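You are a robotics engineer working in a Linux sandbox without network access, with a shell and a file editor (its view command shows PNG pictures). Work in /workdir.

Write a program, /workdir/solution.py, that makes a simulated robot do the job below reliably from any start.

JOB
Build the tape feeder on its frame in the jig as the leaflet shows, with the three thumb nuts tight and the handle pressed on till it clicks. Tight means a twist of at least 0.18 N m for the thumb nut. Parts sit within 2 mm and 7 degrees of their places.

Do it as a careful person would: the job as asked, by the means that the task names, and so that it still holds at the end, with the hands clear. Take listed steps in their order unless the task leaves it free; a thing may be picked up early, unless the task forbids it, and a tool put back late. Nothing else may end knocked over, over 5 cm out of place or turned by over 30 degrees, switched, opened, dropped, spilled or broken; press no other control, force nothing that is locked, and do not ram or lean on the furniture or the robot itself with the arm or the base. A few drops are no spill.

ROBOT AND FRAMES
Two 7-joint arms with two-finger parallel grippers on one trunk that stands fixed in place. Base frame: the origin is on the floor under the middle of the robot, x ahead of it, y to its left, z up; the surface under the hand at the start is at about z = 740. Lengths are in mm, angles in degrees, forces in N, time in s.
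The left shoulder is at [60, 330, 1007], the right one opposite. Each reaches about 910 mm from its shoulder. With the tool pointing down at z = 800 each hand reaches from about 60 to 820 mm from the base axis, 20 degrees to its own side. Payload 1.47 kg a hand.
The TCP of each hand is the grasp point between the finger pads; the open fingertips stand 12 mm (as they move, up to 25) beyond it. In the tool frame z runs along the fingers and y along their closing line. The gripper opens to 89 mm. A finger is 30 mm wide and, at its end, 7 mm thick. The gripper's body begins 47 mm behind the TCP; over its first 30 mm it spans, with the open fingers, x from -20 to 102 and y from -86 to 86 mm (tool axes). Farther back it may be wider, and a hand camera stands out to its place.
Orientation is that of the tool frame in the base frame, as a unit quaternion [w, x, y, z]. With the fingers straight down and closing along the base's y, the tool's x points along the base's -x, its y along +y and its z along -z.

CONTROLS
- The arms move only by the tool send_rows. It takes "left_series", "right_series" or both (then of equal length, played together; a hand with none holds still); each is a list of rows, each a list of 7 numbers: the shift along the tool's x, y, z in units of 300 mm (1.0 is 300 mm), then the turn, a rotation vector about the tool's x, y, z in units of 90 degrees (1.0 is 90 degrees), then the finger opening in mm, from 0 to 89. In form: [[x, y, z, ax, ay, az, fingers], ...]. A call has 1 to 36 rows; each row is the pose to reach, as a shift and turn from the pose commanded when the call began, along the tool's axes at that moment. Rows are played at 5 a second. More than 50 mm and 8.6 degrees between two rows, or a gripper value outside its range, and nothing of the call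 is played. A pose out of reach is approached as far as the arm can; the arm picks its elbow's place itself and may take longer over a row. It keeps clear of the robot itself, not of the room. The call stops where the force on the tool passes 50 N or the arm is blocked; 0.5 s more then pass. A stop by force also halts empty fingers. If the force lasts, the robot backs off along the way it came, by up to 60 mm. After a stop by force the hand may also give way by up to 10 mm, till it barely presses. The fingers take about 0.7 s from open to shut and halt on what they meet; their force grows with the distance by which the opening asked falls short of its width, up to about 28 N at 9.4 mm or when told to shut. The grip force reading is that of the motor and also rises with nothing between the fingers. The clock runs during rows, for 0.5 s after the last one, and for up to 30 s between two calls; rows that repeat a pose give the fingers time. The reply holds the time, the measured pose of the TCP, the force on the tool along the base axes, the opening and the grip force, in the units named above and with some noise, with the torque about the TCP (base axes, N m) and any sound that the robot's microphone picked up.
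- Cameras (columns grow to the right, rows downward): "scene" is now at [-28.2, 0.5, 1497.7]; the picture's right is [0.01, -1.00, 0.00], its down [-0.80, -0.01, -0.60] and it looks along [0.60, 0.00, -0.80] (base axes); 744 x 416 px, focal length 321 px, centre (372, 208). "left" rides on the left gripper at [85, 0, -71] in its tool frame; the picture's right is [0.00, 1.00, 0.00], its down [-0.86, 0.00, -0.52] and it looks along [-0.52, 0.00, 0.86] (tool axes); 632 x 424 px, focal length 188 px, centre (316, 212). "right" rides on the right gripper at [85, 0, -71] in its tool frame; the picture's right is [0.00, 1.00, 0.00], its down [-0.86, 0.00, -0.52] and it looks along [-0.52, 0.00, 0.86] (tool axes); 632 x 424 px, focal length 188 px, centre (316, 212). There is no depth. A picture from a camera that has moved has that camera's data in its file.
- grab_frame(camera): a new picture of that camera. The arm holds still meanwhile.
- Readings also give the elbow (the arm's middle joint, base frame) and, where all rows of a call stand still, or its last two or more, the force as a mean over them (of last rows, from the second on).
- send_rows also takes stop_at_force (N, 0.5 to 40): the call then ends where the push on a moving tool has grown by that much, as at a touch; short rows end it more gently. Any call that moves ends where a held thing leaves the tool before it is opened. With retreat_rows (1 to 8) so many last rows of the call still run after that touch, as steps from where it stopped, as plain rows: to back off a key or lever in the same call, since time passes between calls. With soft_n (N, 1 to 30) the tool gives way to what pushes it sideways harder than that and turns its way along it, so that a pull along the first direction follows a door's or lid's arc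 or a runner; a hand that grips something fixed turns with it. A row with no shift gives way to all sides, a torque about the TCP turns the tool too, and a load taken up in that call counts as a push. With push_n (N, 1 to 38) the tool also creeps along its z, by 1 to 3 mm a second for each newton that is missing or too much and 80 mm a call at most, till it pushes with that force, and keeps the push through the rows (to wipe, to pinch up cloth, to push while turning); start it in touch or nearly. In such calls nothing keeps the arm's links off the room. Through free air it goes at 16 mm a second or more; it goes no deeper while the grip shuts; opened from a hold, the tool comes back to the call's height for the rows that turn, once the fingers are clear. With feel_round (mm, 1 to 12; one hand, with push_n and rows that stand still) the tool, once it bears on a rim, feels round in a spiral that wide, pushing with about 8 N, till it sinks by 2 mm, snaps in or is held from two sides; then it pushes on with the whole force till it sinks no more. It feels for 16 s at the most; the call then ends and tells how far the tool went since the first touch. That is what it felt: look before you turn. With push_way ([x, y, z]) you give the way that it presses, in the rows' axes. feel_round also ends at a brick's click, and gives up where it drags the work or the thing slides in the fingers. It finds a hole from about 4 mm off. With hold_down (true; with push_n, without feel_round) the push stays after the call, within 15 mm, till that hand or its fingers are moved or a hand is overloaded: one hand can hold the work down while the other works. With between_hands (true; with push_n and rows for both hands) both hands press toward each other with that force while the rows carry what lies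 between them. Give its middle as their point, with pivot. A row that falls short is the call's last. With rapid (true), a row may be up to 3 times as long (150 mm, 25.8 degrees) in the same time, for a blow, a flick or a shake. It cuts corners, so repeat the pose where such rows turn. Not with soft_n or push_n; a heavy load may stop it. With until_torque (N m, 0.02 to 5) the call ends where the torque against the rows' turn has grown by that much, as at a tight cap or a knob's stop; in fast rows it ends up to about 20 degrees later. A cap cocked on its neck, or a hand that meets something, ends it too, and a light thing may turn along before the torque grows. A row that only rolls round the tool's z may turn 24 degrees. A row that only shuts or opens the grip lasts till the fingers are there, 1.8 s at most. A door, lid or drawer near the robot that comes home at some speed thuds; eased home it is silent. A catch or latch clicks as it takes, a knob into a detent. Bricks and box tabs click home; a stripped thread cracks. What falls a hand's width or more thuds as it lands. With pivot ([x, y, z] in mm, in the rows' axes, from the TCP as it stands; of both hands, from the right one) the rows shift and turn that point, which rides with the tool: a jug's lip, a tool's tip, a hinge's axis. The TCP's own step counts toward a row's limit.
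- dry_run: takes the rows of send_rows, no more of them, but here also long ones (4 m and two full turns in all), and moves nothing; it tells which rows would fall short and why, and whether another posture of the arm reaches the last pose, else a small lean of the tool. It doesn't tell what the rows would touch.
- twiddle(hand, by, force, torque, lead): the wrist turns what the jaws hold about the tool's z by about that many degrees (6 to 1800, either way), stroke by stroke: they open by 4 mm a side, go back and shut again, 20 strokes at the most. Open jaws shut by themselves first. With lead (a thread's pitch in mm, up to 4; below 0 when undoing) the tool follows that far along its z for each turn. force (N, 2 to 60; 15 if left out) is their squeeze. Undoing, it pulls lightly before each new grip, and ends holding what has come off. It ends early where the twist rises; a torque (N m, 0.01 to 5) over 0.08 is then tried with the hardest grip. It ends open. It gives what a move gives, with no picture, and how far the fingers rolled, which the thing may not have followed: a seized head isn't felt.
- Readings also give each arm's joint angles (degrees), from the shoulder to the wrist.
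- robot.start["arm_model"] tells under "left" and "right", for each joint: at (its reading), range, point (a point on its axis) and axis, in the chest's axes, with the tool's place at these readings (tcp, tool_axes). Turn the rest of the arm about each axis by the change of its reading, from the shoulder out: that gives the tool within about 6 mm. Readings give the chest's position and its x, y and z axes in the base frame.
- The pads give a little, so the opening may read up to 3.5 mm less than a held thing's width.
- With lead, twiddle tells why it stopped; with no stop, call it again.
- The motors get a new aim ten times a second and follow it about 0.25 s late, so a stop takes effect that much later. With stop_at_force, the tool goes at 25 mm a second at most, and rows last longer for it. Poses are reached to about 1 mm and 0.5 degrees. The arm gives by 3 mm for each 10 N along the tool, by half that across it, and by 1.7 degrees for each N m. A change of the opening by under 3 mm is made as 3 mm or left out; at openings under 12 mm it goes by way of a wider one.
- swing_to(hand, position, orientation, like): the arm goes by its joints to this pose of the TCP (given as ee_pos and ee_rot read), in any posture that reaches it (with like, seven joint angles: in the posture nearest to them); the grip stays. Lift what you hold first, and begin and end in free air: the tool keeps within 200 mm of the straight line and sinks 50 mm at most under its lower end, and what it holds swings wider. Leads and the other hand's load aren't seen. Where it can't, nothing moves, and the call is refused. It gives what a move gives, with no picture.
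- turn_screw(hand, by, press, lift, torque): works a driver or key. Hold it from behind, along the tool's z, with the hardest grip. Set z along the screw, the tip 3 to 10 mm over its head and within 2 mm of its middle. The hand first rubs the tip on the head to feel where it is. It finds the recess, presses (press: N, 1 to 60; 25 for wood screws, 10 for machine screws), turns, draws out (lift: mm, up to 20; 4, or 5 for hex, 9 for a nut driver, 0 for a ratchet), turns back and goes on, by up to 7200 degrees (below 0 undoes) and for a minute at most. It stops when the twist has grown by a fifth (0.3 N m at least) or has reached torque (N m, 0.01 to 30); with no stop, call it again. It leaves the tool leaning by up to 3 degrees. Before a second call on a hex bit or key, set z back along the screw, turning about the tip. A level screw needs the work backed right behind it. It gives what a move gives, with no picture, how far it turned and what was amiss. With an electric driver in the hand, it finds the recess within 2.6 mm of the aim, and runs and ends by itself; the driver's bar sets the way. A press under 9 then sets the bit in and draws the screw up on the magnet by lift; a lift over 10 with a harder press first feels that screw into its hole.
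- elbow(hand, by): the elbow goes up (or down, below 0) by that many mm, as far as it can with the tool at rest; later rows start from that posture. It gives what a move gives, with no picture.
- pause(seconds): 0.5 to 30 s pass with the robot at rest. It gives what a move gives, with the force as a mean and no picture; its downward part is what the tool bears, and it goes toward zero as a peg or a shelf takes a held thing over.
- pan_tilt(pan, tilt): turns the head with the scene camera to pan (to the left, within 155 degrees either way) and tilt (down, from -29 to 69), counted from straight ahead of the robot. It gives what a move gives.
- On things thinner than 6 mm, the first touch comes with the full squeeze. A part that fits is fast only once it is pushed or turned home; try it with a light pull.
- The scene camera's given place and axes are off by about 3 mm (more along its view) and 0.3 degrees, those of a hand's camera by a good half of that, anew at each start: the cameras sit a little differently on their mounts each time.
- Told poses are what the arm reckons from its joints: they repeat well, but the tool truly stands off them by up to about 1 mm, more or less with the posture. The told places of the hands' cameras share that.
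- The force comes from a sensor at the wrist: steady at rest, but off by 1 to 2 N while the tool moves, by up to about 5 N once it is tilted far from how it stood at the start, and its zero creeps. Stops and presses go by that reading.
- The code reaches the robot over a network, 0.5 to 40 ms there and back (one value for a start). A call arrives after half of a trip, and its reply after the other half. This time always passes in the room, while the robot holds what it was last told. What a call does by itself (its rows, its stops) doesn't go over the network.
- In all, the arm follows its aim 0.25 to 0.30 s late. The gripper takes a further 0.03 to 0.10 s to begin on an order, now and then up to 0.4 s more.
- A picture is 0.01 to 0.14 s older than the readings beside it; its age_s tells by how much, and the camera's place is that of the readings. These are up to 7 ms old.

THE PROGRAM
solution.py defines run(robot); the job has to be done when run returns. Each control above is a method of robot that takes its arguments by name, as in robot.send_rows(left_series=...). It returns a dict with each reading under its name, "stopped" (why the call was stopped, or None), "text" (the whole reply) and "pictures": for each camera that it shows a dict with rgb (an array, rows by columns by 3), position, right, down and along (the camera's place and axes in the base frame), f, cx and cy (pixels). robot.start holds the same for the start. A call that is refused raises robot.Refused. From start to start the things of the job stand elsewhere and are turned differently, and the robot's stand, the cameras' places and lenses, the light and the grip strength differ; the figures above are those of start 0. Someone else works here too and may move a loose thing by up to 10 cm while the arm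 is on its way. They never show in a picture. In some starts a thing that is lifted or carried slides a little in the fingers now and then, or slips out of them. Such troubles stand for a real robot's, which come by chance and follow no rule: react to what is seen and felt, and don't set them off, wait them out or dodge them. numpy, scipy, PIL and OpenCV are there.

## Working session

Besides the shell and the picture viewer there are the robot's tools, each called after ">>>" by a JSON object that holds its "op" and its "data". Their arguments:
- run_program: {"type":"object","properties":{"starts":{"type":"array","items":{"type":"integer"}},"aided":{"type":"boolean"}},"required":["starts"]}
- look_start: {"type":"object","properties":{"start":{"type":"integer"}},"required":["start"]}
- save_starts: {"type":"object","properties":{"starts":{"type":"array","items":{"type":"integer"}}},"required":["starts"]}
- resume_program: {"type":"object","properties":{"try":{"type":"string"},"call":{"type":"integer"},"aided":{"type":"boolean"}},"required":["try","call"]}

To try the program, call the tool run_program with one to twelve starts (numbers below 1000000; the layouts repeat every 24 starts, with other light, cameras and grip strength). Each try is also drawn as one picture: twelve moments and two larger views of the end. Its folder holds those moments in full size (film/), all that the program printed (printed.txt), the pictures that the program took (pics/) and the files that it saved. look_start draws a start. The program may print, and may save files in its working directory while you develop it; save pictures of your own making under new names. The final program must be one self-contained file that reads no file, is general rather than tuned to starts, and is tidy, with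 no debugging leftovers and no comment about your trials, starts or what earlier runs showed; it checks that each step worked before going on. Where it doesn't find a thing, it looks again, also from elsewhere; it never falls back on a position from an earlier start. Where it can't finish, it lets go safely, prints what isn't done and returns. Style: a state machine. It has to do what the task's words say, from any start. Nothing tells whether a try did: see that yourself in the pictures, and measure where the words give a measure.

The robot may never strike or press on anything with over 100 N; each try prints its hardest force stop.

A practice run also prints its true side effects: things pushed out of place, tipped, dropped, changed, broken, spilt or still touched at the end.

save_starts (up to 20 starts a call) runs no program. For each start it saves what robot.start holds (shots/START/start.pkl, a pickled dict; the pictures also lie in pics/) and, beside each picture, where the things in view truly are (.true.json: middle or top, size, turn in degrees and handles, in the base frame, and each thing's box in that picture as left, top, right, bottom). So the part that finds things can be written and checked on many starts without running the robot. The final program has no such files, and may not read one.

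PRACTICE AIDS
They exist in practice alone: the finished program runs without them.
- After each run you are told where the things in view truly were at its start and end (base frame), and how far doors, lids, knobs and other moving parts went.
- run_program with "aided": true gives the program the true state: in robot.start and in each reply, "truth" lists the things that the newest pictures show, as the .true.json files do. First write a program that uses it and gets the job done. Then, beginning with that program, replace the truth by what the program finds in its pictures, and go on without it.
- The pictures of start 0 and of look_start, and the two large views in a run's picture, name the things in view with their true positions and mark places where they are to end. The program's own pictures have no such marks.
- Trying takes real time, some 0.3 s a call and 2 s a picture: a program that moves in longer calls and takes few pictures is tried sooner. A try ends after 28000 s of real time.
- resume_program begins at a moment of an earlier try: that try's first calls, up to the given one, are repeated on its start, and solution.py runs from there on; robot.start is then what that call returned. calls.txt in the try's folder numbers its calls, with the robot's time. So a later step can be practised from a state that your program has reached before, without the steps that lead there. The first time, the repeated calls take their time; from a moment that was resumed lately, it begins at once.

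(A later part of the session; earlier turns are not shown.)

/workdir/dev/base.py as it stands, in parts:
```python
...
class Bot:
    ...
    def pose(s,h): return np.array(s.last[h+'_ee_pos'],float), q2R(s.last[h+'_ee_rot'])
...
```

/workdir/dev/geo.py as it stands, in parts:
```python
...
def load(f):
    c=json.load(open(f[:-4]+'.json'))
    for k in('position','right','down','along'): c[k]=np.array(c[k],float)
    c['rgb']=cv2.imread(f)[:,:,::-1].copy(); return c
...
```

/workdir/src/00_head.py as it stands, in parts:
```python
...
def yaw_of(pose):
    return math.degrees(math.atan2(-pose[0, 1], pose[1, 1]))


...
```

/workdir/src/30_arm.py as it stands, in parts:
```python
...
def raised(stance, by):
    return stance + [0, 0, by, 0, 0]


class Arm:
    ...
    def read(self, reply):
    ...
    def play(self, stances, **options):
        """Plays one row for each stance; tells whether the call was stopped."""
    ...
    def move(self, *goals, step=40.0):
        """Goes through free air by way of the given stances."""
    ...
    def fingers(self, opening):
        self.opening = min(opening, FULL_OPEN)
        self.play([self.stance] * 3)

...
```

```bash
cd /workdir && cat src/40_plan.py src/50_job.py; cat mk.sh dev/hook.py dev/skip.py dev/tr.py
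```

```text
# ---------------------------------------------------------------- planning a transfer

TILTS = (0, 20, 33, 45)
SPARE_AT_PICK = 9.0             # how much wider than a part the fingers come down


@dataclass
class Transfer:
    """One arm takes a part at one stance and leaves it at another."""
    cost: float
    arm: Arm
    grip: Grip
    spare: float
    pick: np.ndarray
    drop: np.ndarray
    start: np.ndarray           # the part's poses once it is gripped, and when it is left
    goal: np.ndarray


def holds(kind, tilts):
    """The ways to hold a part, the best first: (cost, grip, the hand's pose in the part's axes)."""
    ways = []
    for grip, tilt, flip in itertools.product(kind.grips, tilts, (0, 180) if kind.period else (0,)):
        anchor = 8.5 + tilt / 10 if tilt else 0.0       # leaning pads hold with their lower corner
        depth = grip.depth + (15 - anchor) * math.sin(math.radians(tilt))
        for slide in (0,) if tilt else grip.slides:
            pose = pose_of(grip.x, 0, depth, grip.yaw) @ pose_of(slide, 0, 0, flip, tilt)
            ways.append((grip.cost + tilt / 6 + abs(slide) / 10, grip,
                         pose @ pose_of(-anchor, 0, finger_reach(grip.width))))
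    return sorted(ways, key=lambda way: way[0])


def best_stance(arm, kind, pose, hold, hand, obstacles, room, liking):
    """The best (cost, stance) for a hold on a part at `pose`, among the part's turns that are all one."""
    options = []
    for turn in np.arange(0, 360, kind.period or 15):
        stance = arm.stance_of(pose @ pose_of(0, 0, 0, turn) @ hold)
        slack, wrist = min(arm.slack(stance), arm.slack(raised(stance, 70))), arm.wrist_turn(stance)
        if slack > 0 and wrist < (70 if stance[4] > 1 else 160):
            options.append((max(0, 15 - slack) / 10 + (wrist / 120) ** 2 + liking(stance), stance))
    best = math.inf, None
    for cost, stance in sorted(options, key=lambda option: option[0]):
        if cost >= best[0]:
            break
        body = Body(hand, pose_of(*stance))
        gap = min((body.gap(other) for other in obstacles
                   if apart(other.pose, body.pose) < other.shape.radius + 200), default=25)
        cost += max(0, room + 4 - gap) ** 2 / 6
        if gap > room and cost < best[0]:
            best = cost, stance
    return best


def plan_transfer(arms, thing, goal, obstacles, tilts=TILTS, liking=lambda stance: 0, skew=0):
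    """The best way to bring a thing to `goal` in one hold, or None; shutting may turn it by `skew`."""
    best, kind = None, thing.kind
    start, spare = thing.pose @ pose_of(0, 0, 0, skew), SPARE_AT_PICK + 0.8 * abs(skew)
    for (cost, grip, hold), arm in itertools.product(holds(kind, tilts), arms):
        if best and cost >= best.cost:
            break
        to_drop, drop = best_stance(arm, kind, goal, hold, hand_shape(grip.width, grip.spare), obstacles,
                                    0.3, liking)
        if drop is None:
            continue
        to_pick, pick = best_stance(arm, kind, start, hold, hand_shape(grip.width, spare), obstacles,
                                    2.0, lambda stance: abs(stance[3] - drop[3]) / 180)
        cost += to_drop + to_pick
        if pick is not None and (best is None or cost < best.cost):
            best = Transfer(cost, arm, grip, spare, pick, drop, start, goal)
    return best


def free_places(thing, obstacles, near):
    """Poses on the bench where a thing stands well clear of all else, the nearest to `near` first."""
    spots = [np.array(spot) for spot in itertools.product(range(360, 760, 30), range(-420, 421, 30))]
    for spot in sorted(spots, key=lambda spot: sum(np.sum((spot - pose[:2, 3]) ** 2) for pose in near)):
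        for turn in (0, 45, -45, 90, -90) if thing.kind.period else (0,):
            body = Body(thing.shape, pose_of(*spot, BENCH_Z, yaw_of(thing.pose) + turn))
            if all(body.gap(other, 30) >= 30 for other in obstacles
                   if apart(other.pose, body.pose) < other.shape.radius + thing.shape.radius + 30):
                yield body.pose


def plan_relay(arms, thing, goal, obstacles):
    """A transfer to a free place on the bench from where an upright hand brings the thing to `goal`."""
    places = (place for place in free_places(thing, obstacles, (thing.pose, goal))
              if plan_transfer(arms, Thing(thing.kind, place), goal, obstacles, (0,)))
    tries = itertools.tee(itertools.islice(places, 80), 5)
    for skew, places in zip((0, 12, -12, 24, -24), tries):
        for place in places:
            transfer = plan_transfer(arms, thing, place, obstacles, (*TILTS, 57), skew=skew)
            if transfer:
                return transfer
    return None


# ---------------------------------------------------------------- the state machine

TRAVEL_Z = BENCH_Z + 90         # of an empty hand's TCP
CARRY_Z = BENCH_Z + 60          # of a carried part's base
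SURVEYS = (((365, 420, 920, 180, 0), (545, 420, 920, 180, 0), (710, 400, 890, 180, 25),
            (710, 140, 890, 180, 25), (545, 140, 920, 180, 0), (365, 140, 920, 180, 0)),
           ((330, 520, 900, 180, 0), (470, 520, 900, 180, 0), (620, 500, 890, 180, 20),
            (740, 280, 900, 180, 35), (620, 280, 890, 180, 10), (620, 30, 890, 180, 15),
            (470, 30, 900, 180, 0), (470, 280, 900, 180, 0), (330, 280, 900, 180, 0), (330, 30, 900, 180, 0)))
SEARCH_ORDER = (COVER, LEVER, PEEL_WHEEL, HANDLE, PINCH_WHEEL, ROLLER, YELLOW_GEAR, STEPPER, SPROCKET, CARD,
                WHITE_GEAR, NUT)
NUT_TORQUE, NUT_LEAD = 0.26, 0.8
SETBACKS_PER_STEP = 6


class State(Enum):
    ORIENT = auto()
    SURVEY = auto()
    PLAN = auto()
    INSPECT = auto()
    GRASP = auto()
    CARRY = auto()
    SET_DOWN = auto()
    MOUNT = auto()
    SCREW = auto()
    PRESS = auto()
    CHECK = auto()
    RECOVER = auto()
    LEAVE = auto()
    END = auto()


class Job:
    def __init__(self, robot):
        self.robot = robot
        self.arms = [Arm(robot, side) for side in ("left", "right")]
        self.todo = list(LEAFLET)
        self.frame = self.leaflet = self.bench = None
        self.loose, self.fitted = [], []
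        self.part = self.transfer = None
        self.held = self.gripped = None         # the part's pose in the hand's axes: now, and at first
        self.setbacks = self.surveys = 0

    def run(self):
        state = State.ORIENT
        while state is not State.END:
            try:
                state = getattr(self, state.name.lower())()
            except (Setback, self.robot.Refused) as trouble:
                print(f"{state.name}: {trouble}")
                self.setbacks += 1
                if state is State.LEAVE:
                    state = State.END
                else:
                    state = State.RECOVER if self.setbacks <= SETBACKS_PER_STEP else State.LEAVE
        print("not done:", ", ".join(step.kind.name for step in self.todo)) if self.todo else print("done")

    # ---- what is known

    @property
    def step(self):
        return self.todo[0]

    @property
    def arm(self):
        return self.transfer.arm

    @property
    def seat(self):
        return self.frame.pose @ self.step.seat

    @property
    def screens(self):
        return (self.leaflet,) if self.leaflet else ()

    def obstacles(self, but=None):
        things = [thing for thing in self.fitted + self.loose if thing is not but]
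        return [self.frame, Body(JIG, self.frame.pose), *self.screens, *things]

    def search(self, views):
        """Looks in the views for the parts that are still to be fitted and whose place is not known."""
        area = self.bench.copy()
        for body in self.obstacles():
            area &= Grid.outside(body, 2)
        for kind in SEARCH_ORDER:
            wanted = sum(step.kind is kind for step in self.todo) - sum(t.kind is kind for t in self.loose)
            for thing in detect(kind, views, area) if wanted > 0 else ():
                if wanted > 0 and all(thing.gap(other) > -4 for other in self.loose):
                    self.loose.append(thing)
                    area &= Grid.outside(thing, 3)
                    wanted -= 1

    def update(self, view):
        """Checks the loose parts that a view shows well, and looks for those that have left their places."""
        for thing in list(self.loose):
            spot = apply(thing.pose, thing.kind.patch[:3])
            if thing is self.part or view.shows_well(spot, 0.5 * thing.kind.patch[3]):
                self.loose.remove(thing)
                again = match(thing.kind, view, spot[:2], 7)
                if again and again.score > thing.kind.least:
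                    self.loose.append(again)
        self.search([view])

    # ---- moving about

    def travel(self, arm, goal, height=TRAVEL_Z):
        """Up, across and down; near the leaflet only straight toward it or away from it."""
        for other in self.arms:
            if other is not arm and np.linalg.norm(other.stance - other.home) > 20:
                self.go(other, other.home, TRAVEL_Z)
        self.go(arm, goal, height)

    def go(self, arm, goal, height):
        start, end = (raised(stance, max(0, height - stance[2])) for stance in (arm.stance, goal))
        way = [start, end, goal]
        if self.leaflet and np.linalg.norm(end - start) > 30:
            porch = self.leaflet.pose[0, 3] - 175
            way[1:1] = [arm.within_reach(np.r_[porch, stance[1:]]) for stance in (start, end) if stance[0] > porch]
        arm.move(*(stance for before, stance in zip([arm.stance] + way, way) if abs(stance - before).max() > 0.01))

    # ---- states

    def orient(self):
        for arm in self.arms:
            arm.opening = FULL_OPEN
            self.go(arm, arm.home, TRAVEL_Z)
        for pan, tilt in ((0, 50), (10, 58), (-10, 44)):
            self.robot.pan_tilt(pan=pan, tilt=tilt)
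            jig, self.leaflet, self.bench = read_bench(View(self.robot.grab_frame(camera="scene")["pictures"]["scene"]))
            if jig is not None:
                for arm in self.arms:
                    self.find_frame(arm, jig)
                return State.SURVEY
        raise Setback("the jig is not to be seen")

    def find_frame(self, arm, jig):
        """Looks at the frame from three sides, which also tells how the camera sits on its mount."""
        arm.mount, sightings = None, []
        spot = jig[:3, 3] + [0, 80 * arm.sign, 85]
        for yaw in (180, 180 - 90 * arm.sign, 180 + 90 * arm.sign):
            self.travel(arm, arm.within_reach(arm.stance_of(pose_of(*spot, yaw))))
            view = arm.look()
            if sightings:
                seen = Thing(FRAME, sightings[0][1])
                seen = match(FRAME, view, apply(seen.pose, FRAME.patch[:3])[:2], 8, [yaw_of(seen.pose)], PLATE_Z)
            else:
                yaws = [yaw_of(jig) + flip + turn for flip in (0, 180) for turn in np.arange(-6, 6.1, 1.5)]
                seen = match(FRAME, view, jig[:2, 3], 30, yaws, PLATE_Z)
            if not seen or refine(seen, [view], (3, 3, 3, 0.6, 0.6, 1), reaches=(3, 3, 2, 2, 1.5, 1.5)) < FRAME.least:
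                raise Setback("the frame is not to be seen in the jig")
            sightings.append((view, seen.pose))
        first = sightings[0][1]
        arm.mount, arm.frame = calibrate(sightings, pose_of(*first[:2, 3], PLATE_Z, yaw_of(first)))
        self.frame = Thing(FRAME, arm.frame)

    def survey(self):
        views = []
        for arm in sorted(self.arms, key=lambda arm: -np.linalg.norm(arm.stance - arm.home)):
            arm.opening = FULL_OPEN
            for stance in SURVEYS[self.surveys % 2]:
                self.travel(arm, np.array(stance, float) * [1, arm.sign, 1, 1, 1])
                views.append(arm.look(self.screens))
        self.surveys += 1
        self.loose = []
        self.search(views)
        if not any(thing.kind is self.step.kind for thing in self.loose):
            raise Setback(f"no {self.step.kind.name} is to be seen")
        return State.PLAN

    def plan(self):
        if not self.todo:
            return State.LEAVE
        parts = [thing for thing in self.loose if thing.kind is self.step.kind]
        if not parts:
            return State.SURVEY
        self.choose(parts)
        return State.INSPECT

    def choose(self, parts):
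        """Plans the transfer of one of the parts: to its seat, or else to a place from where that works."""
        def liking(stance):
            """The camera is to see the frame, not the bench beyond its ends."""
            return max(0, abs(apply(inverse(self.frame.pose) @ pose_of(*stance), [-60, 0, 0])[0]) - 130) / 30

        tilts = (0,) if self.step.kind is NUT else TILTS
        options = [(plan_transfer(self.arms, part, self.seat, self.obstacles(part), tilts, liking), part)
                   for part in parts]
        if not any(transfer for transfer, _ in options):
            options = [(plan_relay(self.arms, part, self.seat, self.obstacles(part)), part) for part in parts]
        options = [option for option in options if option[0]]
        if not options:
            raise Setback(f"there is no way to take the {self.step.kind.name}")
        self.transfer, self.part = min(options, key=lambda option: option[0].cost)

    def inspect(self):
        """Looks at the part from just over it, and from higher up if it has gone."""
        arm, kind, expected = self.arm, self.step.kind, self.part.pose
        arm.opening = FULL_OPEN
        for height in (62, 160):
            self.travel(arm, arm.within_reach(raised(self.transfer.pick, height)))
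            self.update(arm.look(self.screens))
            near = sorted((thing for thing in self.loose if thing.kind is kind),
                          key=lambda thing: apart(thing.pose, expected))
            if near and apart(near[0].pose, expected) < 25 and height < 100:
                self.choose(near[:1])
                return State.GRASP
            if len(near) == sum(step.kind is kind for step in self.todo):
                break
        print(f"the {kind.name} has left its place")
        return State.PLAN

    def grasp(self):
        arm, transfer, part = self.arm, self.transfer, self.part
        arm.opening = transfer.grip.width + transfer.spare
        above = raised(transfer.pick, 28)
        self.travel(arm, above)
        if arm.lower(28, 8, 3.5):
            raise Setback(f"the fingers met something on the way to the {part.kind.name}")
        if refine(Thing(part.kind, part.pose), [arm.look()], (1.5, 1.5, 0.01, 0.01, 0.01, 2)) < 0.8 * part.kind.least:
            raise Setback(f"the {part.kind.name} is not between the fingers")
        arm.fingers(0)
        if abs(arm.width - transfer.grip.width) > 3:
            raise Setback(f"the fingers missed the {part.kind.name}")
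        part.pose = transfer.start
        part.score = refine(part, [arm.look()], (2, 2, 0.01, 0.01, 0.01, 3))
        self.loose.remove(part)
        self.held = self.gripped = inverse(arm.pose) @ part.pose
        return State.CARRY

    def carry(self):
        arm, transfer = self.arm, self.transfer
        height = transfer.pick[2] + CARRY_Z - BENCH_Z
        arm.move(raised(arm.stance, 12), step=6)
        self.travel(arm, raised(transfer.drop, height - transfer.drop[2]), height)
        self.check_hold()
        return State.MOUNT if apart(transfer.goal, self.seat) < 1 else State.SET_DOWN

    def check_hold(self):
        if self.arm.width < self.transfer.grip.width - 3 or "left the tool" in str(self.arm.reply["stopped"]):
            self.held = None
            raise Setback(f"the {self.part.kind.name} has slipped out")

    def track(self, view):
        """Finds how the part now sits between the fingers."""
        arm, part = self.arm, self.part
        start = arm.pose @ self.gripped
        axes = pose_of(*apply(arm.pose, [0, 0, -18]), yaw_of(arm.pose))
        trials = []
        for sunk in (0, 3, 6, 9):
            part.pose = pose_of(0, 0, -sunk) @ start
            score = refine(part, [view], (0.3, 0.4, 3, 0.2, 1.5 if part.kind.period else 0.3, 0.3), axes)
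            trials.append((score - 0.01 * sunk, part.pose))
        part.score, part.pose = max(trials, key=lambda trial: trial[0])
        self.held = inverse(arm.pose) @ part.pose

    def stance_for(self, goal):
        """The stance that puts the held part at `goal`, or at a turn of it that is all one."""
        turn = yaw_of(inverse(goal) @ self.arm.pose @ self.held)
        period = self.part.kind.period
        turn = period * round(turn / period) if period else turn
        return self.arm.stance_of(goal @ pose_of(0, 0, 0, turn) @ inverse(self.held))

    def seat_in(self, view, screens=()):
        """The seat's pose as this view shows it."""
        frame = Thing(FRAME, self.arm.frame)
        screens = [thing for thing in (*self.fitted, *screens) if not thing.kind.clear]
        frame.score = refine(frame, [view], (1, 1, 0.6, 0.15, 0.15, 0.3), self.seat, screens)
        return frame.pose @ self.step.seat

    def set_down(self):
        arm = self.arm
        self.track(arm.look())
        goal = self.stance_for(self.transfer.goal)
        arm.move(raised(goal, 10))
        arm.lower(16, 4, 1.2)
        self.let_go()
        self.part.pose = self.transfer.goal
        self.loose.append(self.part)
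        return State.PLAN

    def let_go(self):
        arm = self.arm
        arm.fingers(self.transfer.grip.width + self.transfer.grip.spare)
        self.held = None
        arm.move(raised(arm.stance, 24), step=8)

    def mount(self):
        arm, entry = self.arm, self.step.entry
        for height in (entry + 8, entry + 4):
            view = arm.look()
            self.track(view)
            goal = self.stance_for(self.seat_in(view, [self.part]))
            arm.move(raised(goal, height), step=10)
        self.check_hold()
        if self.step.kind is NUT:
            arm.lower(12, 3, 0.8)
            return State.SCREW
        self.insert(goal)
        self.let_go()
        return State.PRESS if self.step.kind is HANDLE else State.CHECK

    def insert(self, goal):
        """Lowers the part over its pins, giving way to what pushes it aside."""
        arm = self.arm
        rest = arm.force
        for _ in range(6):
            touched = arm.lower(arm.stance[2] - goal[2] + 1.5, 5, 1.5)
            self.check_hold()
            left = arm.pose[2, 3] - goal[2]
            if not touched or left < 3 or (self.step.kind is HANDLE and left < self.step.entry - 4):
                return
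            push = arm.force - rest
            arm.move(arm.stance + [*(0.15 * push[:2]), 0.5, 0, 0])
        raise Setback(f"the {self.part.kind.name} does not go down on its seat")

    def screw(self):
        arm = self.arm
        for _ in range(6):
            arm.read(self.robot.twiddle(hand=arm.side, by=1080, force=15, torque=NUT_TORQUE, lead=NUT_LEAD))
            if arm.reply["stopped"]:
                break
        arm.resync()
        arm.opening = arm.width
        self.held = None
        arm.move(raised(arm.stance, 24), step=8)
        return State.CHECK

    def press(self):
        arm = self.arm
        arm.fingers(0)
        top = self.seat[2, 3] + 25.7 + finger_reach(0)
        arm.lower(arm.stance[2] - top + 14, 38, 1.0)
        arm.move(raised(arm.stance, 24), step=8)
        return State.CHECK

    def check(self):
        """Makes sure, by a look, that the part is down on its seat."""
        arm, kind = self.arm, self.step.kind
        arm.move(raised(arm.stance, 26))
        arm.fingers(FULL_OPEN)
        view = arm.look()
        seat = self.seat_in(view, [Thing(kind, self.seat)])
        part = Thing(kind, seat)
        part.score = refine(part, [view], (0.3, 0.3, 3, 1, 1, 2), screens=[t for t in self.fitted if not t.kind.clear])
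        self.last = part, seat
        self.fitted.append(Thing(kind, self.seat))
        self.todo.pop(0)
        self.setbacks, self.part = 0, None
        print(f"{kind.name} fitted")
        return State.PLAN

    def recover(self):
        if any(arm.frame is None for arm in self.arms):
            return State.ORIENT
        if self.held is not None:
            return State.LEAVE
        if self.transfer:
            arm = self.arm
            arm.fingers(self.transfer.grip.width + self.transfer.grip.spare)
            self.go(arm, raised(arm.stance, 60), TRAVEL_Z)
            if apart(arm.pose, self.seat) < 40:
                return State.CHECK
        return State.PLAN

    def leave(self):
        for arm in self.arms:
            if arm.opening == 0:
                arm.fingers(arm.width + 6)
            self.go(arm, arm.home, TRAVEL_Z)
        return State.END


def run(robot):
    Job(robot).run()
cat src/[0-8]*.py dev/hook.py "$@" > solution.py && python -c "import ast;ast.parse(open('solution.py').read())"


# ======== development only
import pickle, traceback
_LOG=[]; _OUT=open('trace.txt','w')
def _t(*a): print(*a,file=_OUT,flush=True)
def _f(v,n=1): return '['+' '.join(f'{x:.{n}f}' for x in np.ravel(v))+']'
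def _six(p): return _f(np.r_[p[:3,3],Rotation.from_matrix(p[:3,:3]).as_rotvec(degrees=True)],2)
class _Robot:
    def __init__(s,r): s.r=r; s.start=r.start; s.Refused=r.Refused; s.n=0; s.job=None; s.time=0
    def __getattr__(s,name):
        def call(**kw):
            rep=getattr(s.r,name)(**kw); s.n+=1; s.time=rep.get('time_s',s.time)
            if name=='grab_frame':
                a=[a for a in s.job.arms if a.side==kw['camera']]
                _LOG.append((s.state,kw['camera'],a[0].pose if a else None,a[0].width if a else None,rep['pictures'][kw['camera']],dict(n=s.n,step=len(LEAFLET)-len(s.job.todo),held=s.job.held,mount=a[0].mount if a else None,frame=s.job.frame.pose if s.job.frame else None)))
                _t(f'  {s.n} pic {len(_LOG)-1} {kw["camera"]}')
            else:
                side=kw.get('hand') or ('left' if 'left_series' in kw else 'right')
                o={k:v for k,v in kw.items() if 'series' not in k}; rows=kw.get(side+'_series',[])
                known=[k for k in rep if not k.startswith(('left_','right_','left j','right j','stopped')) and k not in('stopped','text','time_s','truth','pictures','chest position','chest axes','head pan, tilt')]
                if name=='twiddle' or 'feel_round' in kw or 'push_n' in kw: _t('   TEXT',[l[:400] for l in rep['text'].split('\n') if not l.startswith(('left_','right_','chest','head','time','left j','right j'))])
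                if side+'_ee_pos' in rep: _t(f'  {s.n} t{s.time:.0f} {name if name!="send_rows" else len(rows)} {side[0]} {o or ""} p{_f(rep[side+"_ee_pos"])} F{_f(rep[side+"_force"])} T{_f(rep[side+"_wrist_torque"],2)} w{rep[side+"_gripper_width"]} j7 {rep[side+"_joint angles"][6]}',('TOUCH' if 'changed by as much' in (rep['stopped'] or '') else (rep['stopped'] or '')[:260]),{k:rep[k] for k in known} or '')
            return rep
        return call
def _wrap(name):
    f=getattr(Job,name)
    def g(self,*a,**k):
        if name.upper() in State.__members__:
            self.robot.state=name; _t(name.upper(),self.step.kind.name if self.todo else '')
        before=self.held
        try: r=f(self,*a,**k)
        except Setback as e: _t('  !! SETBACK',e); raise
        if name=='choose': t=self.transfer; _t('  plan',t.arm.side,f'cost {t.cost:.1f} w{t.grip.width}',_f(t.pick),_f(t.drop),'part',_f(self.part.pose[:2,3]),f'{yaw_of(self.part.pose):.1f} score {self.part.score:.2f}')
        if name=='survey': _t('  found',[(t.kind.name[:5],*map(round,t.pose[:2,3]),round(float(t.score),2)) for t in self.loose])
        if name=='find_frame': _t('  mount',_six(a[0].mount),'frame',_six(self.frame.pose))
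        if name=='grasp': _t('  held',_six(self.held),f'score {self.part.score:.2f} moved',_six(inverse(self.transfer.start)@self.part.pose))
        if name=='track': _t('  track',_f(self.held[:3,3]-self.gripped[:3,3],1),_f(twist_of(self.held@inverse(self.gripped))[3:],1),f'score {self.part.score:.2f}')
        if name=='seat_in': _t('  seat',_six(inverse(self.seat)@r))
        if name=='stance_for': _t('  goal',_f(r,2))
        if name=='check' and hasattr(self,'last'): p,s=self.last; _t('  checked',_six(inverse(s)@p.pose),f'score {p.score:.2f}')
        return r
    setattr(Job,name,g)
for _n in [s.name.lower() for s in State if s is not State.END]+['choose','find_frame','track','seat_in','stance_for']: _wrap(_n)
def run(robot):
    r=_Robot(robot); job=r.job=Job(r)
    try:
        if 'PREPARE' in globals(): PREPARE(job)
        job.run()
    except Exception: _t(traceback.format_exc()); raise
    finally: pickle.dump(_LOG,open('log.pkl','wb'))
def PREPARE(job):
    import os
    orient=job.orient
    def o():
        r=orient()
        for st in job.todo[:SKIP]: job.fitted.append(Thing(st.kind,job.frame.pose@st.seat))
        del job.todo[:SKIP]
        return r
    job.orient=o
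"""compact trace: tr.py run [from-part] [to-part]"""
import sys,re
L=open(f'/workdir/runs/{sys.argv[1]}/trace.txt').read().split('\n'); on=len(sys.argv)<3; out=''; state=''
for l in L:
    if len(sys.argv)>2 and l.startswith('PLAN '+sys.argv[2]): on=True
    if len(sys.argv)>3 and l.startswith('PLAN '+sys.argv[3]): break
    if not on: continue
    if re.match('[A-Z_]+ ',l):
        state=l.split()[0]
        if state in('PLAN','RECOVER','SURVEY','SET_DOWN','SCREW','PRESS'): out+='\n'+l+':'
        continue
    l=l.strip()
    m=re.match(r'(\d+) t\d+ (\S+) (\w) (\{.*?\})? ?p\[(.*?)\] (F\[.*?\]) (T\[.*?\]) (w\S+) j7 (\S+) ?(.*)',l)
    if m:
        if m[10].strip() or (m[4] and state!='GRASP') or state in('SCREW','PRESS'): out+=f" |#{m[1]} z{m[5].split()[2]} {m[6]} {m[10].strip()}"+(f" {m[7]} {m[8]} j{m[9]}" if state=='SCREW' else '')
    elif l.startswith('plan'):
        if state!='PLAN': w=l.split(); out+=f" {w[1]} {w[4]} tilt{w[9][:-1]} s{w[-1]}"
    elif l.startswith('held'): out+=' grip s'+l.split('score ')[1].split()[0]+' mv'+str([float(x) for x in l.split('moved [')[1][:-1].split()][:2])
    elif l.startswith('track'): out+=' tr'+l[6:].replace(' score ','s')
    elif l.startswith('seat'): out+=' st['+' '.join(l[6:-1].split()[i] for i in(0,1,2,5))+']'
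    elif l.startswith('goal'): g=l[6:-1].split()[2]
    elif ' pic ' in l: pass
    else: out+=' '+l
    if state=='MOUNT' and m and m[4]: out+=f'(goal {g})'
print(out)
```

```bash
cd /workdir && ls runs runs/014_start24 runs/014_start24/film; sed -n '/PLAN thumb/,$p' runs/014_start24/trace.txt | cut -c1-330 | head -150
```

```text
runs:
002_start1
004_start0
005_start0
006_start0
007_start1
008_start0
009_start24
009_start25
009_start27
009_start32
010_start24
010_start25
010_start27
010_start32
011_start28
012_start24
012_start28
013_start24
014_start24

runs/014_start24:
calls.txt
film
film.png
log.pkl
pics
printed.txt
solution.py
trace.txt

runs/014_start24/film:
00_359s.png
01_367s.png
02_410s.png
03_433s.png
04_456s.png
05_543s.png
06_603s.png
07_717s.png
08_803s.png
09_886s.png
10_997s.png
11_1021s.png
PLAN thumb nut
  plan left cost 0.1 w25.6 [388.1 -49.6 769.1 164.1 -0.0] [542.0 160.8 805.5 165.2 -0.0] part [388.1 -49.6] -0.9 score 0.92
INSPECT thumb nut
  65 t462 17 r  p[339.6 -559.6 950.6] F[0.0 -0.2 0.0] T[0.04 -0.01 0.00] w88.7 j7 9.0  
  66 t466 17 l  p[387.0 -50.4 831.2] F[-0.2 -0.4 -0.1] T[0.05 -0.03 0.02] w88.3 j7 70.5  
  67 pic 25 left
  plan left cost 0.1 w25.6 [391.0 -48.5 769.1 164.6 -0.0] [542.0 160.8 805.5 165.2 -0.0] part [391.0 -48.5] -0.4 score 0.93
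GRASP thumb nut
  68 t469 4 l  p[390.3 -48.0 796.2] F[-0.1 -0.4 0.1] T[0.05 -0.02 0.02] w34.7 j7 72.0  
  69 t471 8 l {'stop_at_force': 8} p[391.3 -48.2 768.9] F[-0.3 -0.4 0.1] T[0.05 -0.04 0.02] w34.7 j7 73.2  
  70 pic 26 left
  71 t472 3 l  p[391.5 -49.0 769.1] F[-0.5 -0.6 0.6] T[0.07 -0.04 0.01] w26.0 j7 73.2  
  72 pic 27 left
  held [0.92 -1.62 -29.10 0.00 -0.17 -164.55] score 0.88 moved [0.01 1.26 0.00 -0.00 0.00 0.40]
CARRY thumb nut
  73 t474 3 l  p[391.4 -48.1 780.8] F[-0.1 -0.4 -0.1] T[0.05 -0.02 0.02] w26.0 j7 72.6  
  74 t476 11 l  p[542.2 160.7 829.4] F[-0.1 -0.2 0.0] T[0.04 -0.01 0.02] w26.0 j7 41.8  
MOUNT thumb nut
  75 pic 28 left
  track [-0.0 0.3 0.3] [0.0 0.0 0.0] score 0.92
  seat [-0.68 2.34 1.31 -0.04 -0.08 -0.95]
  goal [544.91 160.10 806.46 165.07 -0.02]
  76 t478 2 l  p[544.6 159.5 823.4] F[-0.2 -0.4 0.1] T[0.06 -0.03 0.01] w26.0 j7 41.9  
  77 pic 29 left
  track [-0.0 0.1 0.5] [0.0 0.0 0.0] score 0.93
  seat [-1.07 2.36 0.56 0.01 -0.55 -0.49]
  goal [544.83 160.49 805.58 165.07 0.14]
  78 t479 2 l  p[544.6 160.4 817.9] F[-0.5 -0.3 0.1] T[0.04 -0.05 0.02] w26.0 j7 41.9  
  79 t481 15 l {'stop_at_force': 3} p[544.8 159.6 811.0] F[-0.4 -1.3 -0.2] T[0.10 -0.06 0.00] w26.0 j7 42.2 TOUCH 
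SCREW thumb nut
   TEXT ['fingers rolled: 1080.0', 'strokes: 7']
  80 t543 twiddle l {'hand': 'left', 'by': 1080, 'force': 15, 'torque': 0.26, 'lead': 0.8} p[543.8 160.4 809.2] F[-0.2 -0.1 -0.3] T[0.00 -0.02 0.01] w38.4 j7 -134.4  {'fingers rolled': 1080.0, 'strokes': 7}
   TEXT ['fingers rolled: 920.0', 'strokes: 6']
  81 t603 twiddle l {'hand': 'left', 'by': 1080, 'force': 15, 'torque': 0.26, 'lead': 0.8} p[544.1 159.9 807.7] F[-0.1 -0.1 -0.1] T[0.02 -0.01 0.01] w38.4 j7 -154.0  {'fingers rolled': 920.0, 'strokes': 6}
   TEXT ['fingers rolled: 133.0', 'strokes: 3', 'stopped: the twist at the wrist rose to the torque asked for']
  82 t627 twiddle l {'hand': 'left', 'by': 1080, 'force': 15, 'torque': 0.26, 'lead': 0.8} p[544.1 160.2 807.6] F[-0.2 0.1 0.1] T[-0.02 -0.03 0.02] w38.8 j7 -89.7 the twist at the wrist rose to the torque asked for {'fingers rolled': 133.0, 'strokes': 3}
  83 t629 4 l  p[543.7 160.0 831.8] F[-0.1 0.0 -0.1] T[0.00 -0.02 0.01] w38.8 j7 -90.5  
CHECK thumb nut
  84 t630 2 l  p[543.9 159.9 857.2] F[-0.2 0.2 -0.1] T[-0.02 -0.01 0.01] w38.8 j7 -91.8  
  85 t631 3 l  p[544.0 159.9 857.1] F[-0.2 -0.1 0.0] T[0.02 -0.01 0.02] w88.7 j7 -91.8  
  86 pic 30 left
  seat [-0.65 1.31 0.11 0.10 -0.13 -0.68]
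  checked [0.95 0.54 -1.32 -0.50 1.55 0.22] score 0.62
PLAN thumb nut
  plan right cost 0.1 w25.6 [431.7 -188.2 769.1 200.7 -0.0] [606.6 -19.0 805.5 195.2 -0.0] part [431.7 -188.2] 5.7 score 0.95
INSPECT thumb nut
  87 t635 20 l  p[339.6 559.5 950.7] F[-0.2 0.0 -0.1] T[-0.02 -0.03 0.01] w88.7 j7 -2.3  
  88 t638 12 r  p[431.6 -187.4 830.8] F[0.0 -0.4 -0.5] T[0.05 -0.02 0.01] w88.7 j7 42.5  
  89 pic 31 right
  plan right cost 0.0 w25.6 [429.5 -187.5 769.1 196.0 -0.0] [606.6 -19.0 805.5 195.2 -0.0] part [429.5 -187.5] 1.0 score 0.92
GRASP thumb nut
  90 t641 4 r  p[429.5 -187.8 796.5] F[0.0 -0.3 -0.2] T[0.04 -0.03 0.02] w34.7 j7 48.8  
  91 t643 8 r {'stop_at_force': 8} p[429.4 -187.6 769.1] F[0.0 -0.1 -0.6] T[0.01 -0.03 0.02] w35.3 j7 51.0  
  92 pic 32 right
  93 t645 3 r  p[429.4 -187.6 769.0] F[0.1 -0.4 -0.3] T[0.06 -0.01 0.02] w25.7 j7 51.0  
  94 pic 33 right
  held [-0.02 -0.01 -29.00 -0.00 -0.33 165.32] score 0.88 moved [-0.08 0.04 -0.00 0.00 -0.00 0.06]
CARRY thumb nut
  95 t646 3 r  p[429.6 -187.7 781.4] F[0.0 -0.3 -0.6] T[0.04 -0.01 0.02] w25.7 j7 50.0  
  96 t649 11 r  p[606.6 -18.4 828.5] F[-0.1 -0.3 -0.4] T[0.05 -0.04 0.02] w25.7 j7 42.9  
MOUNT thumb nut
  97 pic 34 right
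  track [0.4 -0.0 -0.9] [-0.0 0.0 0.0] score 0.91
  seat [-0.68 -0.22 -1.10 -0.39 0.12 0.10]
  goal [606.93 -18.43 805.16 195.28 -0.36]
  98 t650 2 r  p[606.5 -18.4 821.8] F[0.0 -0.3 -0.5] T[0.04 -0.03 0.01] w25.7 j7 42.9  
  99 pic 35 right
  track [0.4 -0.2 -0.5] [0.0 0.1 0.0] score 0.90
  seat [-0.86 -0.25 -0.76 -0.41 0.12 0.14]
  goal [607.00 -18.40 805.15 195.28 -0.39]
  100 t651 2 r  p[606.8 -18.2 817.9] F[0.0 -0.1 -0.5] T[0.01 -0.02 0.01] w25.7 j7 43.0  
  101 t654 15 r {'stop_at_force': 3} p[607.0 -18.5 810.3] F[0.2 -0.1 0.0] T[0.04 0.00 0.02] w25.7 j7 43.2 TOUCH 
SCREW thumb nut
   TEXT ['fingers rolled: 1010.0', 'strokes: 7']
  102 t717 twiddle r {'hand': 'right', 'by': 1080, 'force': 15, 'torque': 0.26, 'lead': 0.8} p[606.5 -19.7 804.9] F[1.4 -0.8 -0.6] T[0.11 0.04 0.01] w38.4 j7 151.7  {'fingers rolled': 1010.0, 'strokes': 7}
   TEXT ['fingers rolled: 644.0', 'strokes: 5', 'stopped: the grip shut on nothing']
  103 t803 twiddle r {'hand': 'right', 'by': 1080, 'force': 15, 'torque': 0.26, 'lead': 0.8} p[607.4 -17.9 815.9] F[0.2 0.0 -0.4] T[0.00 0.01 0.02] w0.0 j7 33.9 the grip shut on nothing {'fingers rolled': 644.0, 'strokes': 5}
  104 t804 4 r  p[607.2 -18.4 839.8] F[0.2 -0.3 -0.6] T[0.05 0.01 0.00] w0.0 j7 33.4  
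CHECK thumb nut
  105 t805 2 r  p[607.1 -18.0 866.0] F[0.2 -0.2 -0.5] T[0.03 0.01 0.01] w0.0 j7 32.6  
  106 t807 3 r  p[607.3 -18.3 865.8] F[0.3 -0.3 -0.3] T[0.05 0.03 0.01] w88.7 j7 32.6  
  107 pic 36 right
  seat [-0.57 0.30 -1.09 -0.15 0.12 0.14]
  checked [-0.01 -0.12 0.89 0.18 0.12 0.11] score 0.93
PLAN thumb nut
  plan right cost 0.2 w25.6 [571.8 -275.4 769.1 175.7 -0.0] [575.9 -123.1 805.5 195.2 -0.0] part [571.8 -275.4] -4.3 score 0.93
INSPECT thumb nut
  108 t809 8 r  p[571.7 -276.1 832.0] F[0.4 -0.3 -0.3] T[0.04 0.03 0.00] w88.7 j7 49.0  
  109 pic 37 right
  plan right cost 0.1 w25.6 [572.8 -276.1 769.1 179.8 0.0] [575.9 -123.1 805.5 195.2 -0.0] part [572.8 -276.1] -0.2 score 0.91
GRASP thumb nut
  110 t812 4 r  p[572.9 -276.3 797.1] F[0.1 -0.2 -0.5] T[0.03 -0.01 0.00] w34.7 j7 46.3  
  111 t814 8 r {'stop_at_force': 8} p[572.9 -276.3 769.2] F[0.4 -0.3 -0.4] T[0.05 0.04 0.01] w34.7 j7 47.4  
  112 pic 38 right
  113 t816 3 r  p[572.9 -276.3 769.3] F[0.4 -0.2 -0.2] T[0.03 0.04 0.01] w25.7 j7 47.4  
  114 pic 39 right
  held [-0.05 -0.02 -29.30 -0.00 -0.18 -179.40] score 0.87 moved [0.19 -0.23 -0.00 0.00 -0.00 0.59]
CARRY thumb nut
  115 t817 3 r  p[572.6 -276.6 781.7] F[0.2 -0.3 -0.7] T[0.05 0.01 0.01] w25.7 j7 46.9  
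  116 t819 8 r  p[575.9 -123.2 829.2] F[0.4 -0.1 -0.5] T[0.00 0.03 0.00] w25.7 j7 43.4  
MOUNT thumb nut
  117 pic 40 right
  track [0.4 -0.2 -0.3] [-0.0 0.1 0.0] score 0.91
  seat [-0.71 0.46 0.01 -0.16 -0.15 0.23]
  goal [576.81 -122.30 805.99 195.06 -0.30]
  118 t820 2 r  p[577.2 -121.8 823.1] F[0.3 -0.1 -0.6] T[0.01 0.02 0.01] w25.7 j7 43.3  
  119 pic 41 right
  track [0.4 -0.1 0.0] [-0.0 0.1 0.0] score 0.90
  seat [-0.81 0.26 0.06 -0.16 -0.15 0.23]
  goal [576.65 -122.15 805.71 195.06 -0.29]
  120 t821 2 r  p[576.2 -121.8 818.1] F[0.5 -0.3 -0.7] T[0.05 0.04 0.00] w25.7 j7 43.5  
  121 t824 15 r {'stop_at_force': 3} p[576.4 -122.3 810.8] F[0.4 0.0 0.0] T[0.03 0.01 0.01] w25.7 j7 43.6 TOUCH 
SCREW thumb nut
   TEXT ['fingers rolled: 1030.0', 'strokes: 7']
  122 t886 twiddle r {'hand': 'right', 'by': 1080, 'force': 15, 'torque': 0.26, 'lead': 0.8} p[575.5 -122.3 808.0] F[0.3 -0.3 -0.4] T[0.04 0.03 0.01] w38.8 j7 164.8  {'fingers rolled': 1030.0, 'strokes': 7}
   TEXT ['fingers rolled: 900.0', 'strokes: 6']
  123 t946 twiddle r {'hand': 'right', 'by': 1080, 'force': 15, 'torque': 0.26, 'lead': 0.8} p[574.9 -122.7 804.1] F[0.3 -0.2 -0.1] T[0.03 0.03 0.01] w38.8 j7 165.9  {'fingers rolled': 900.0, 'strokes': 6}
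   TEXT ['fingers rolled: 232.0', 'strokes: 4', 'stopped: the twist at the wrist rose to the torque asked for']
  124 t980 twiddle r {'hand': 'right', 'by': 1080, 'force': 15, 'torque': 0.26, 'lead': 0.8} p[575.4 -122.2 803.2] F[0.7 -0.1 -0.1] T[0.01 0.09 0.01] w38.4 j7 -1.6 the twist at the wrist rose to the torque asked for {'fingers rolled': 232.0, 'strokes': 4}
  125 t981 4 r  p[575.3 -121.9 827.7] F[0.6 -0.4 -0.2] T[0.06 0.06 0.00] w38.4 j7 -2.7  
CHECK thumb nut
  126 t982 2 r  p[575.4 -122.2 853.3] F[0.6 -0.6 0.1] T[0.08 0.06 0.01] w38.4 j7 -3.7  
  127 t983 3 r  p[575.4 -122.2 853.3] F[0.7 -0.6 -0.1] T[0.09 0.08 0.01] w88.7 j7 -3.7  
  128 pic 42 right
  seat [-0.72 -0.44 0.05 0.13 0.06 -0.13]
  checked [0.23 0.12 -0.34 0.21 0.37 0.03] score 0.94
PLAN handle
  plan right cost 0.9 w22.1 [562.7 -228.1 772.1 176.0 0.0] [599.4 -156.0 783.8 270.2 -0.0] part [562.7 -228.1] 176.0 score 0.97
INSPECT handle
  129 t986 10 r  p[562.3 -229.2 833.9] F[0.8 -0.2 0.1] T[0.03 0.10 0.00] w88.7 j7 51.7  
  130 pic 43 right
  plan right cost 0.9 w22.1 [562.6 -228.3 772.1 176.1 0.0] [599.4 -156.0 783.8 270.2 -0.0] part [562.6 -228.3] 176.1 score 1.00
GRASP handle
  131 t988 4 r  p[562.3 -228.2 799.8] F[1.0 -0.3 -0.1] T[0.04 0.12 0.01] w30.4 j7 53.0  
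  132 t990 8 r {'stop_at_force': 8} p[562.8 -227.8 772.5] F[0.7 -0.5 0.0] T[0.07 0.09 0.00] w30.4 j7 54.2  
  133 pic 44 right
  134 t992 3 r  p[563.0 -227.9 772.6] F[0.7 -0.3 0.5] T[0.05 0.08 0.00] w22.0 j7 54.2  
  135 pic 45 right
  held [-0.20 0.54 -32.60 0.11 0.12 0.90] score 0.90 moved [-0.52 0.00 -0.00 -0.00 0.00 0.86]
CARRY handle
  136 t993 3 r  p[563.4 -228.6 784.7] F[0.7 -0.2 -0.5] T[0.02 0.08 0.01] w22.0 j7 53.6  
  137 t997 16 r  p[599.8 -155.6 832.0] F[0.8 -0.5 -0.1] T[0.06 0.10 0.01] w22.0 j7 -35.3  
MOUNT handle
  138 pic 46 right
  track [-0.2 -0.5 -0.5] [0.0 0.9 -0.1] score 0.95
  seat [-0.46 -0.36 0.15 -0.01 0.09 -0.06]
  goal [599.07 -155.40 784.96 269.28 -0.90]
  139 t998 4 r  p[599.1 -155.1 807.1] F[1.0 -0.3 0.0] T[0.03 0.12 0.01] w22.0 j7 -33.4  
  140 pic 47 right
  track [-0.2 -0.2 -0.6] [0.0 0.9 -0.0] score 0.97
```

```bash
cd /workdir && sed -n '/PLAN handle/,$p' runs/014_start24/trace.txt | cut -c1-330 | tail -n +22; cat runs/014_start24/printed.txt | tail -30
```

```text
  139 t998 4 r  p[599.1 -155.1 807.1] F[1.0 -0.3 0.0] T[0.03 0.12 0.01] w22.0 j7 -33.4  
  140 pic 47 right
  track [-0.2 -0.2 -0.6] [0.0 0.9 -0.0] score 0.97
  seat [-0.49 -0.40 0.15 -0.03 0.07 -0.07]
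  goal [598.77 -155.35 785.07 269.22 -0.91]
  141 t999 2 r  p[599.0 -155.3 803.0] F[0.9 -0.3 -0.3] T[0.03 0.11 0.01] w22.0 j7 -32.6  
  142 t1003 13 r {'stop_at_force': 5} p[599.4 -154.9 786.0] F[1.4 -0.8 1.3] T[0.11 0.05 0.02] w22.0 j7 -32.7 TOUCH 
  143 t1004 3 r  p[598.5 -154.8 786.0] F[1.0 -0.4 0.1] T[0.04 0.13 0.01] w28.5 j7 -33.0  
  144 t1005 4 r  p[598.4 -155.6 810.2] F[0.7 -0.4 -0.1] T[0.06 0.08 0.00] w28.5 j7 -33.6  
PRESS handle
  145 t1006 3 r  p[598.4 -155.6 810.2] F[0.8 -0.4 -0.1] T[0.06 0.09 0.01] w0.0 j7 -33.6  
  146 t1011 23 r {'stop_at_force': 38} p[600.0 -154.9 802.0] F[-7.4 -7.7 24.0] T[0.19 0.30 0.12] w0.0 j7 -33.7  {'heard': 'snap'}
  147 t1013 4 r  p[599.4 -155.0 812.1] F[0.9 -0.5 -0.1] T[0.06 0.11 0.01] w0.0 j7 -33.8  
  !! SETBACK the right arm did not get through: None
RECOVER handle
  148 t1014 3 r  p[599.5 -154.9 812.1] F[0.8 -0.5 0.0] T[0.07 0.11 0.00] w27.9 j7 -33.8  
  149 t1016 5 r  p[598.6 -154.9 872.2] F[1.0 -0.4 -0.2] T[0.04 0.12 0.01] w27.9 j7 -35.4  
CHECK handle
  150 t1016 2 r  p[599.3 -154.5 897.7] F[1.0 -0.4 -0.1] T[0.05 0.12 -0.01] w27.9 j7 -36.4  
  151 t1018 3 r  p[599.3 -154.6 897.4] F[1.0 -0.4 -0.1] T[0.05 0.12 -0.01] w88.7 j7 -36.4  
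  152 pic 48 right
  seat [-0.46 0.59 0.80 0.02 0.13 0.13]
  checked [-0.11 0.20 -0.09 -0.66 -0.55 -0.39] score 0.91
PLAN 
LEAVE 
  153 t1022 14 r  p[339.1 -559.8 949.5] F[0.9 -0.4 -0.2] T[0.04 0.10 0.02] w88.7 j7 5.9  
side cover fitted
thumb nut fitted
thumb nut fitted
thumb nut fitted
PRESS: the right arm did not get through: None
handle fitted
done
```

View /workdir/runs/014_start24/film.png

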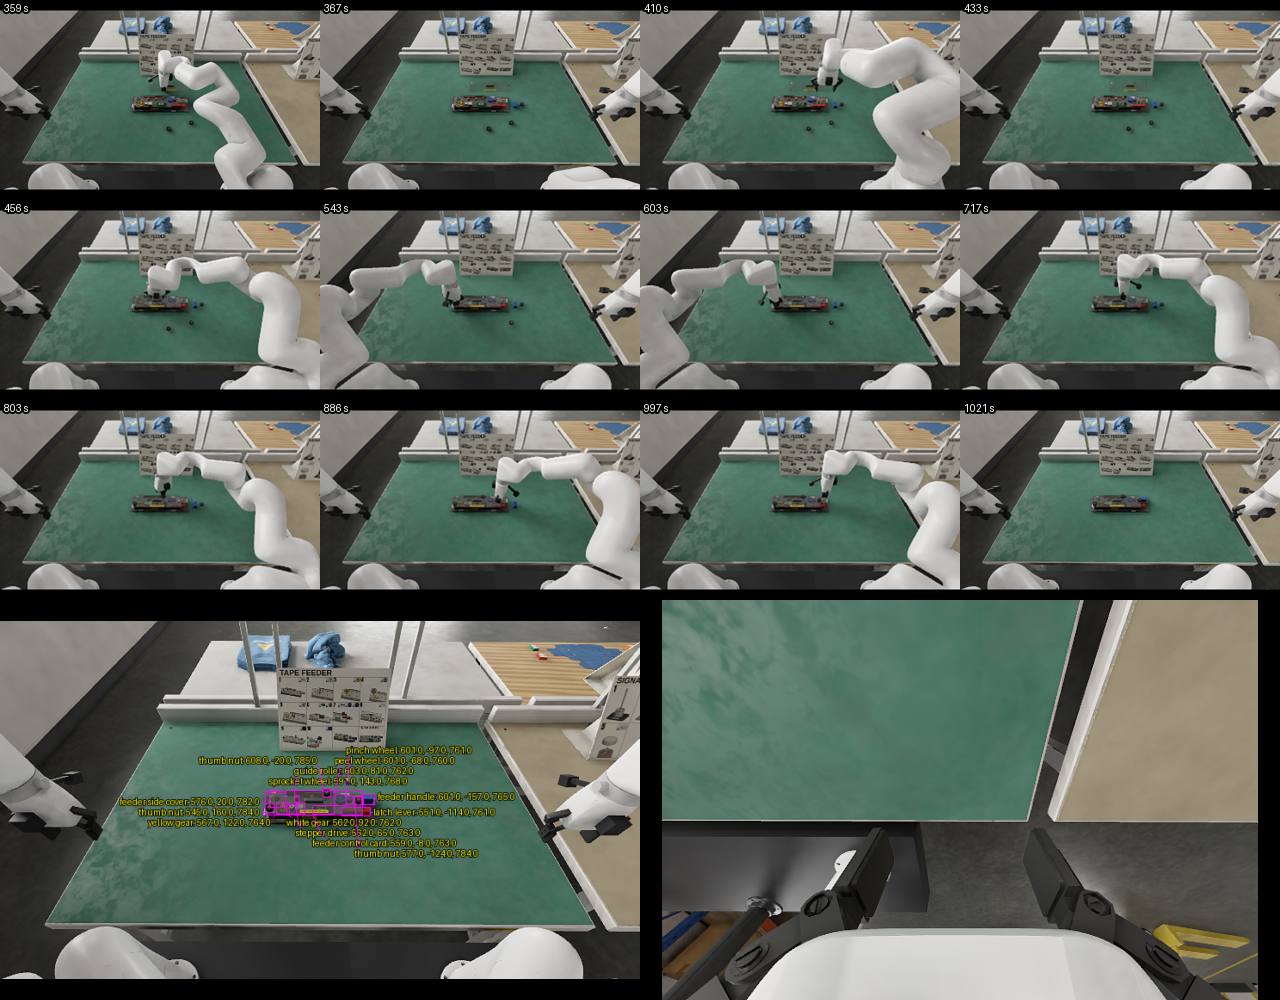

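```bash
cd /workdir && grep -n twiddle runs/014_start24/calls.txt | cut -c1-200; sed -n 334,341p runs/014_start24/calls.txt | cut -c1-200; python - <<'E'
import pickle
s=pickle.load(open('shots/0/start.pkl','rb'))
for side in ('left','right'):
    m=s['arm_model'][side]
    print(m.keys() if isinstance(m,dict) else type(m))
    print([ (j['range']) for j in m['joints']] if 'joints' in m else m)
E
```

```text
318:318 543.3 s twiddle
319:319 603.4 s twiddle
320:320 627.3 s twiddle
340:340 716.8 s twiddle
341:341 802.7 s twiddle
360:360 885.7 s twiddle
361:361 945.6 s twiddle
362:362 979.5 s twiddle
334 648.8 s send_rows
335 648.8 s grab_frame
336 649.8 s send_rows
337 649.9 s grab_frame
338 650.9 s send_rows
339 654.0 s send_rows
340 716.8 s twiddle
341 802.7 s twiddle
dict_keys(['at', 'range', 'point', 'axis', 'slides', 'tcp', 'tool_axes'])
{'at': [34.0, -30.02, -16.06, 124.09, -7.99, 85.01, -159.28], 'range': [[-175.0, 175.0], [-116.0, 118.0], [-175.0, 175.0], [-3.0, 181.0], [-175.0, 175.0], [-95.0, 178.0], [-175.0, 175.0]], 'point': [[60.0, 330.0, 0.0], [60.0, 330.0, 0.0], [-61.5, 412.0, 253.7], [-17.2, 399.6, 278.9], [312.0, 286.7, 325.5], [312.0, 286.7, 325.5], [383.1, 259.8, 228.5]], 'axis': [[0.0, 0.0, -1.0], [0.5592, 0.829, 0.0], [0.4148, -0.2798, -0.8658], [0.3388, 0.9306, -0.1384], [-0.9318, 0.3522, 0.0872], [0.3536, 0.9354, 0.0001], [0.0001, -0.0001, 1.0]], 'slides': [False, False, False, False, False, False, False], 'tcp': [383.1, 259.8, 78.7], 'tool_axes': [[-1.0, -0.0002, 0.0001], [-0.0002, 1.0, 0.0001], [-0.0001, 0.0001, -1.0]]}
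dict_keys(['at', 'range', 'point', 'axis', 'slides', 'tcp', 'tool_axes'])
{'at': [39.85, -7.37, -10.28, 112.57, -1.47, 74.71, -150.02], 'range': [[-175.0, 175.0], [-116.0, 118.0], [-175.0, 175.0], [-3.0, 181.0], [-175.0, 175.0], [-95.0, 178.0], [-175.0, 175.0]], 'point': [[60.0, -330.0, 0.0], [60.0, -330.0, 0.0], [31.1, -354.1, 290.6], [76.5, -328.5, 297.2], [381.1, -154.6, 281.5], [381.1, -154.6, 281.5], [447.0, -116.7, 184.5]], 'axis': [[0.0, 0.0, 1.0], [-0.6408, 0.7677, 0.0], [-0.0985, -0.0823, 0.9917], [-0.4947, 0.8688, 0.0229], [0.8352, 0.4825, -0.2641], [-0.5007, 0.8656, -0.0019], [0.0007, -0.0018, -1.0]], 'slides': [False, False, False, False, False, False, False], 'tcp': [447.1, -117.0, 34.7], 'tool_axes': [[-1.0, -0.0011, -0.0007], [-0.0011, 1.0, -0.0018], [0.0007, -0.0018, -1.0]]}
```

```bash
cd /workdir && cat src/00_head.py src/10_models.py src/20_vision.py src/30_arm.py > solution.py && cat >> solution.py <<'E'

def run(robot):
    arm=Arm(robot,'right'); arm.opening=0
    out=open('trace.txt','w')
    def show(tag):
        r=arm.reply
        print(tag,f"t{r['time_s']:.1f}",np.round(arm.pose[:3,3],1),f"yaw {yaw_of(arm.pose):.1f}",arm.force,arm.torque,arm.width,r['right_grip_force'],r.get('heard',''),(r['stopped'] or '')[:70],file=out,flush=True)
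    show('start')
    at=arm.stance.copy(); total=0
    for k in range(30):
        y0=arm.stance[3]
        n=8 if k%2 else 4
        rows=[np.r_[at[:2],at[2]-0.8*(total+(y0-112)*(i+1)/n)/360,y0-(y0-112)*(i+1)/n,0] for i in range(n)]
        stopped=arm.play(rows,until_torque=0.12); show(f'fwd{k} n{n} total {total:.0f}')
        total+=y0-arm.stance[3]
        if stopped: break
        z=arm.stance[2]
        arm.opening=33.6
        arm.play([arm.stance]+[np.r_[at[:2],z,112+22*(i+1),0] for i in range(4)]); show(' back')
        arm.opening=0
        arm.play([arm.stance]); show(' shut')
    arm.read(robot.pause(seconds=1)); show('pause')
    for k in range(24):
        if arm.stance[3]<115:
            z=arm.stance[2]; arm.opening=33.6
            arm.play([arm.stance]+[np.r_[at[:2],z,112+22*(i+1),0] for i in range(4)]); show(' back')
            arm.opening=0; arm.play([arm.stance]); show(' shut')
        arm.play([arm.stance-[0,0,0,3,0]]*3); show(f'tight {k}')
    arm.fingers(34); show('open')
    arm.move(raised(arm.stance,60))
E
python -c "import ast;ast.parse(open('/workdir/solution.py').read())"
```

```text
(no output)
```

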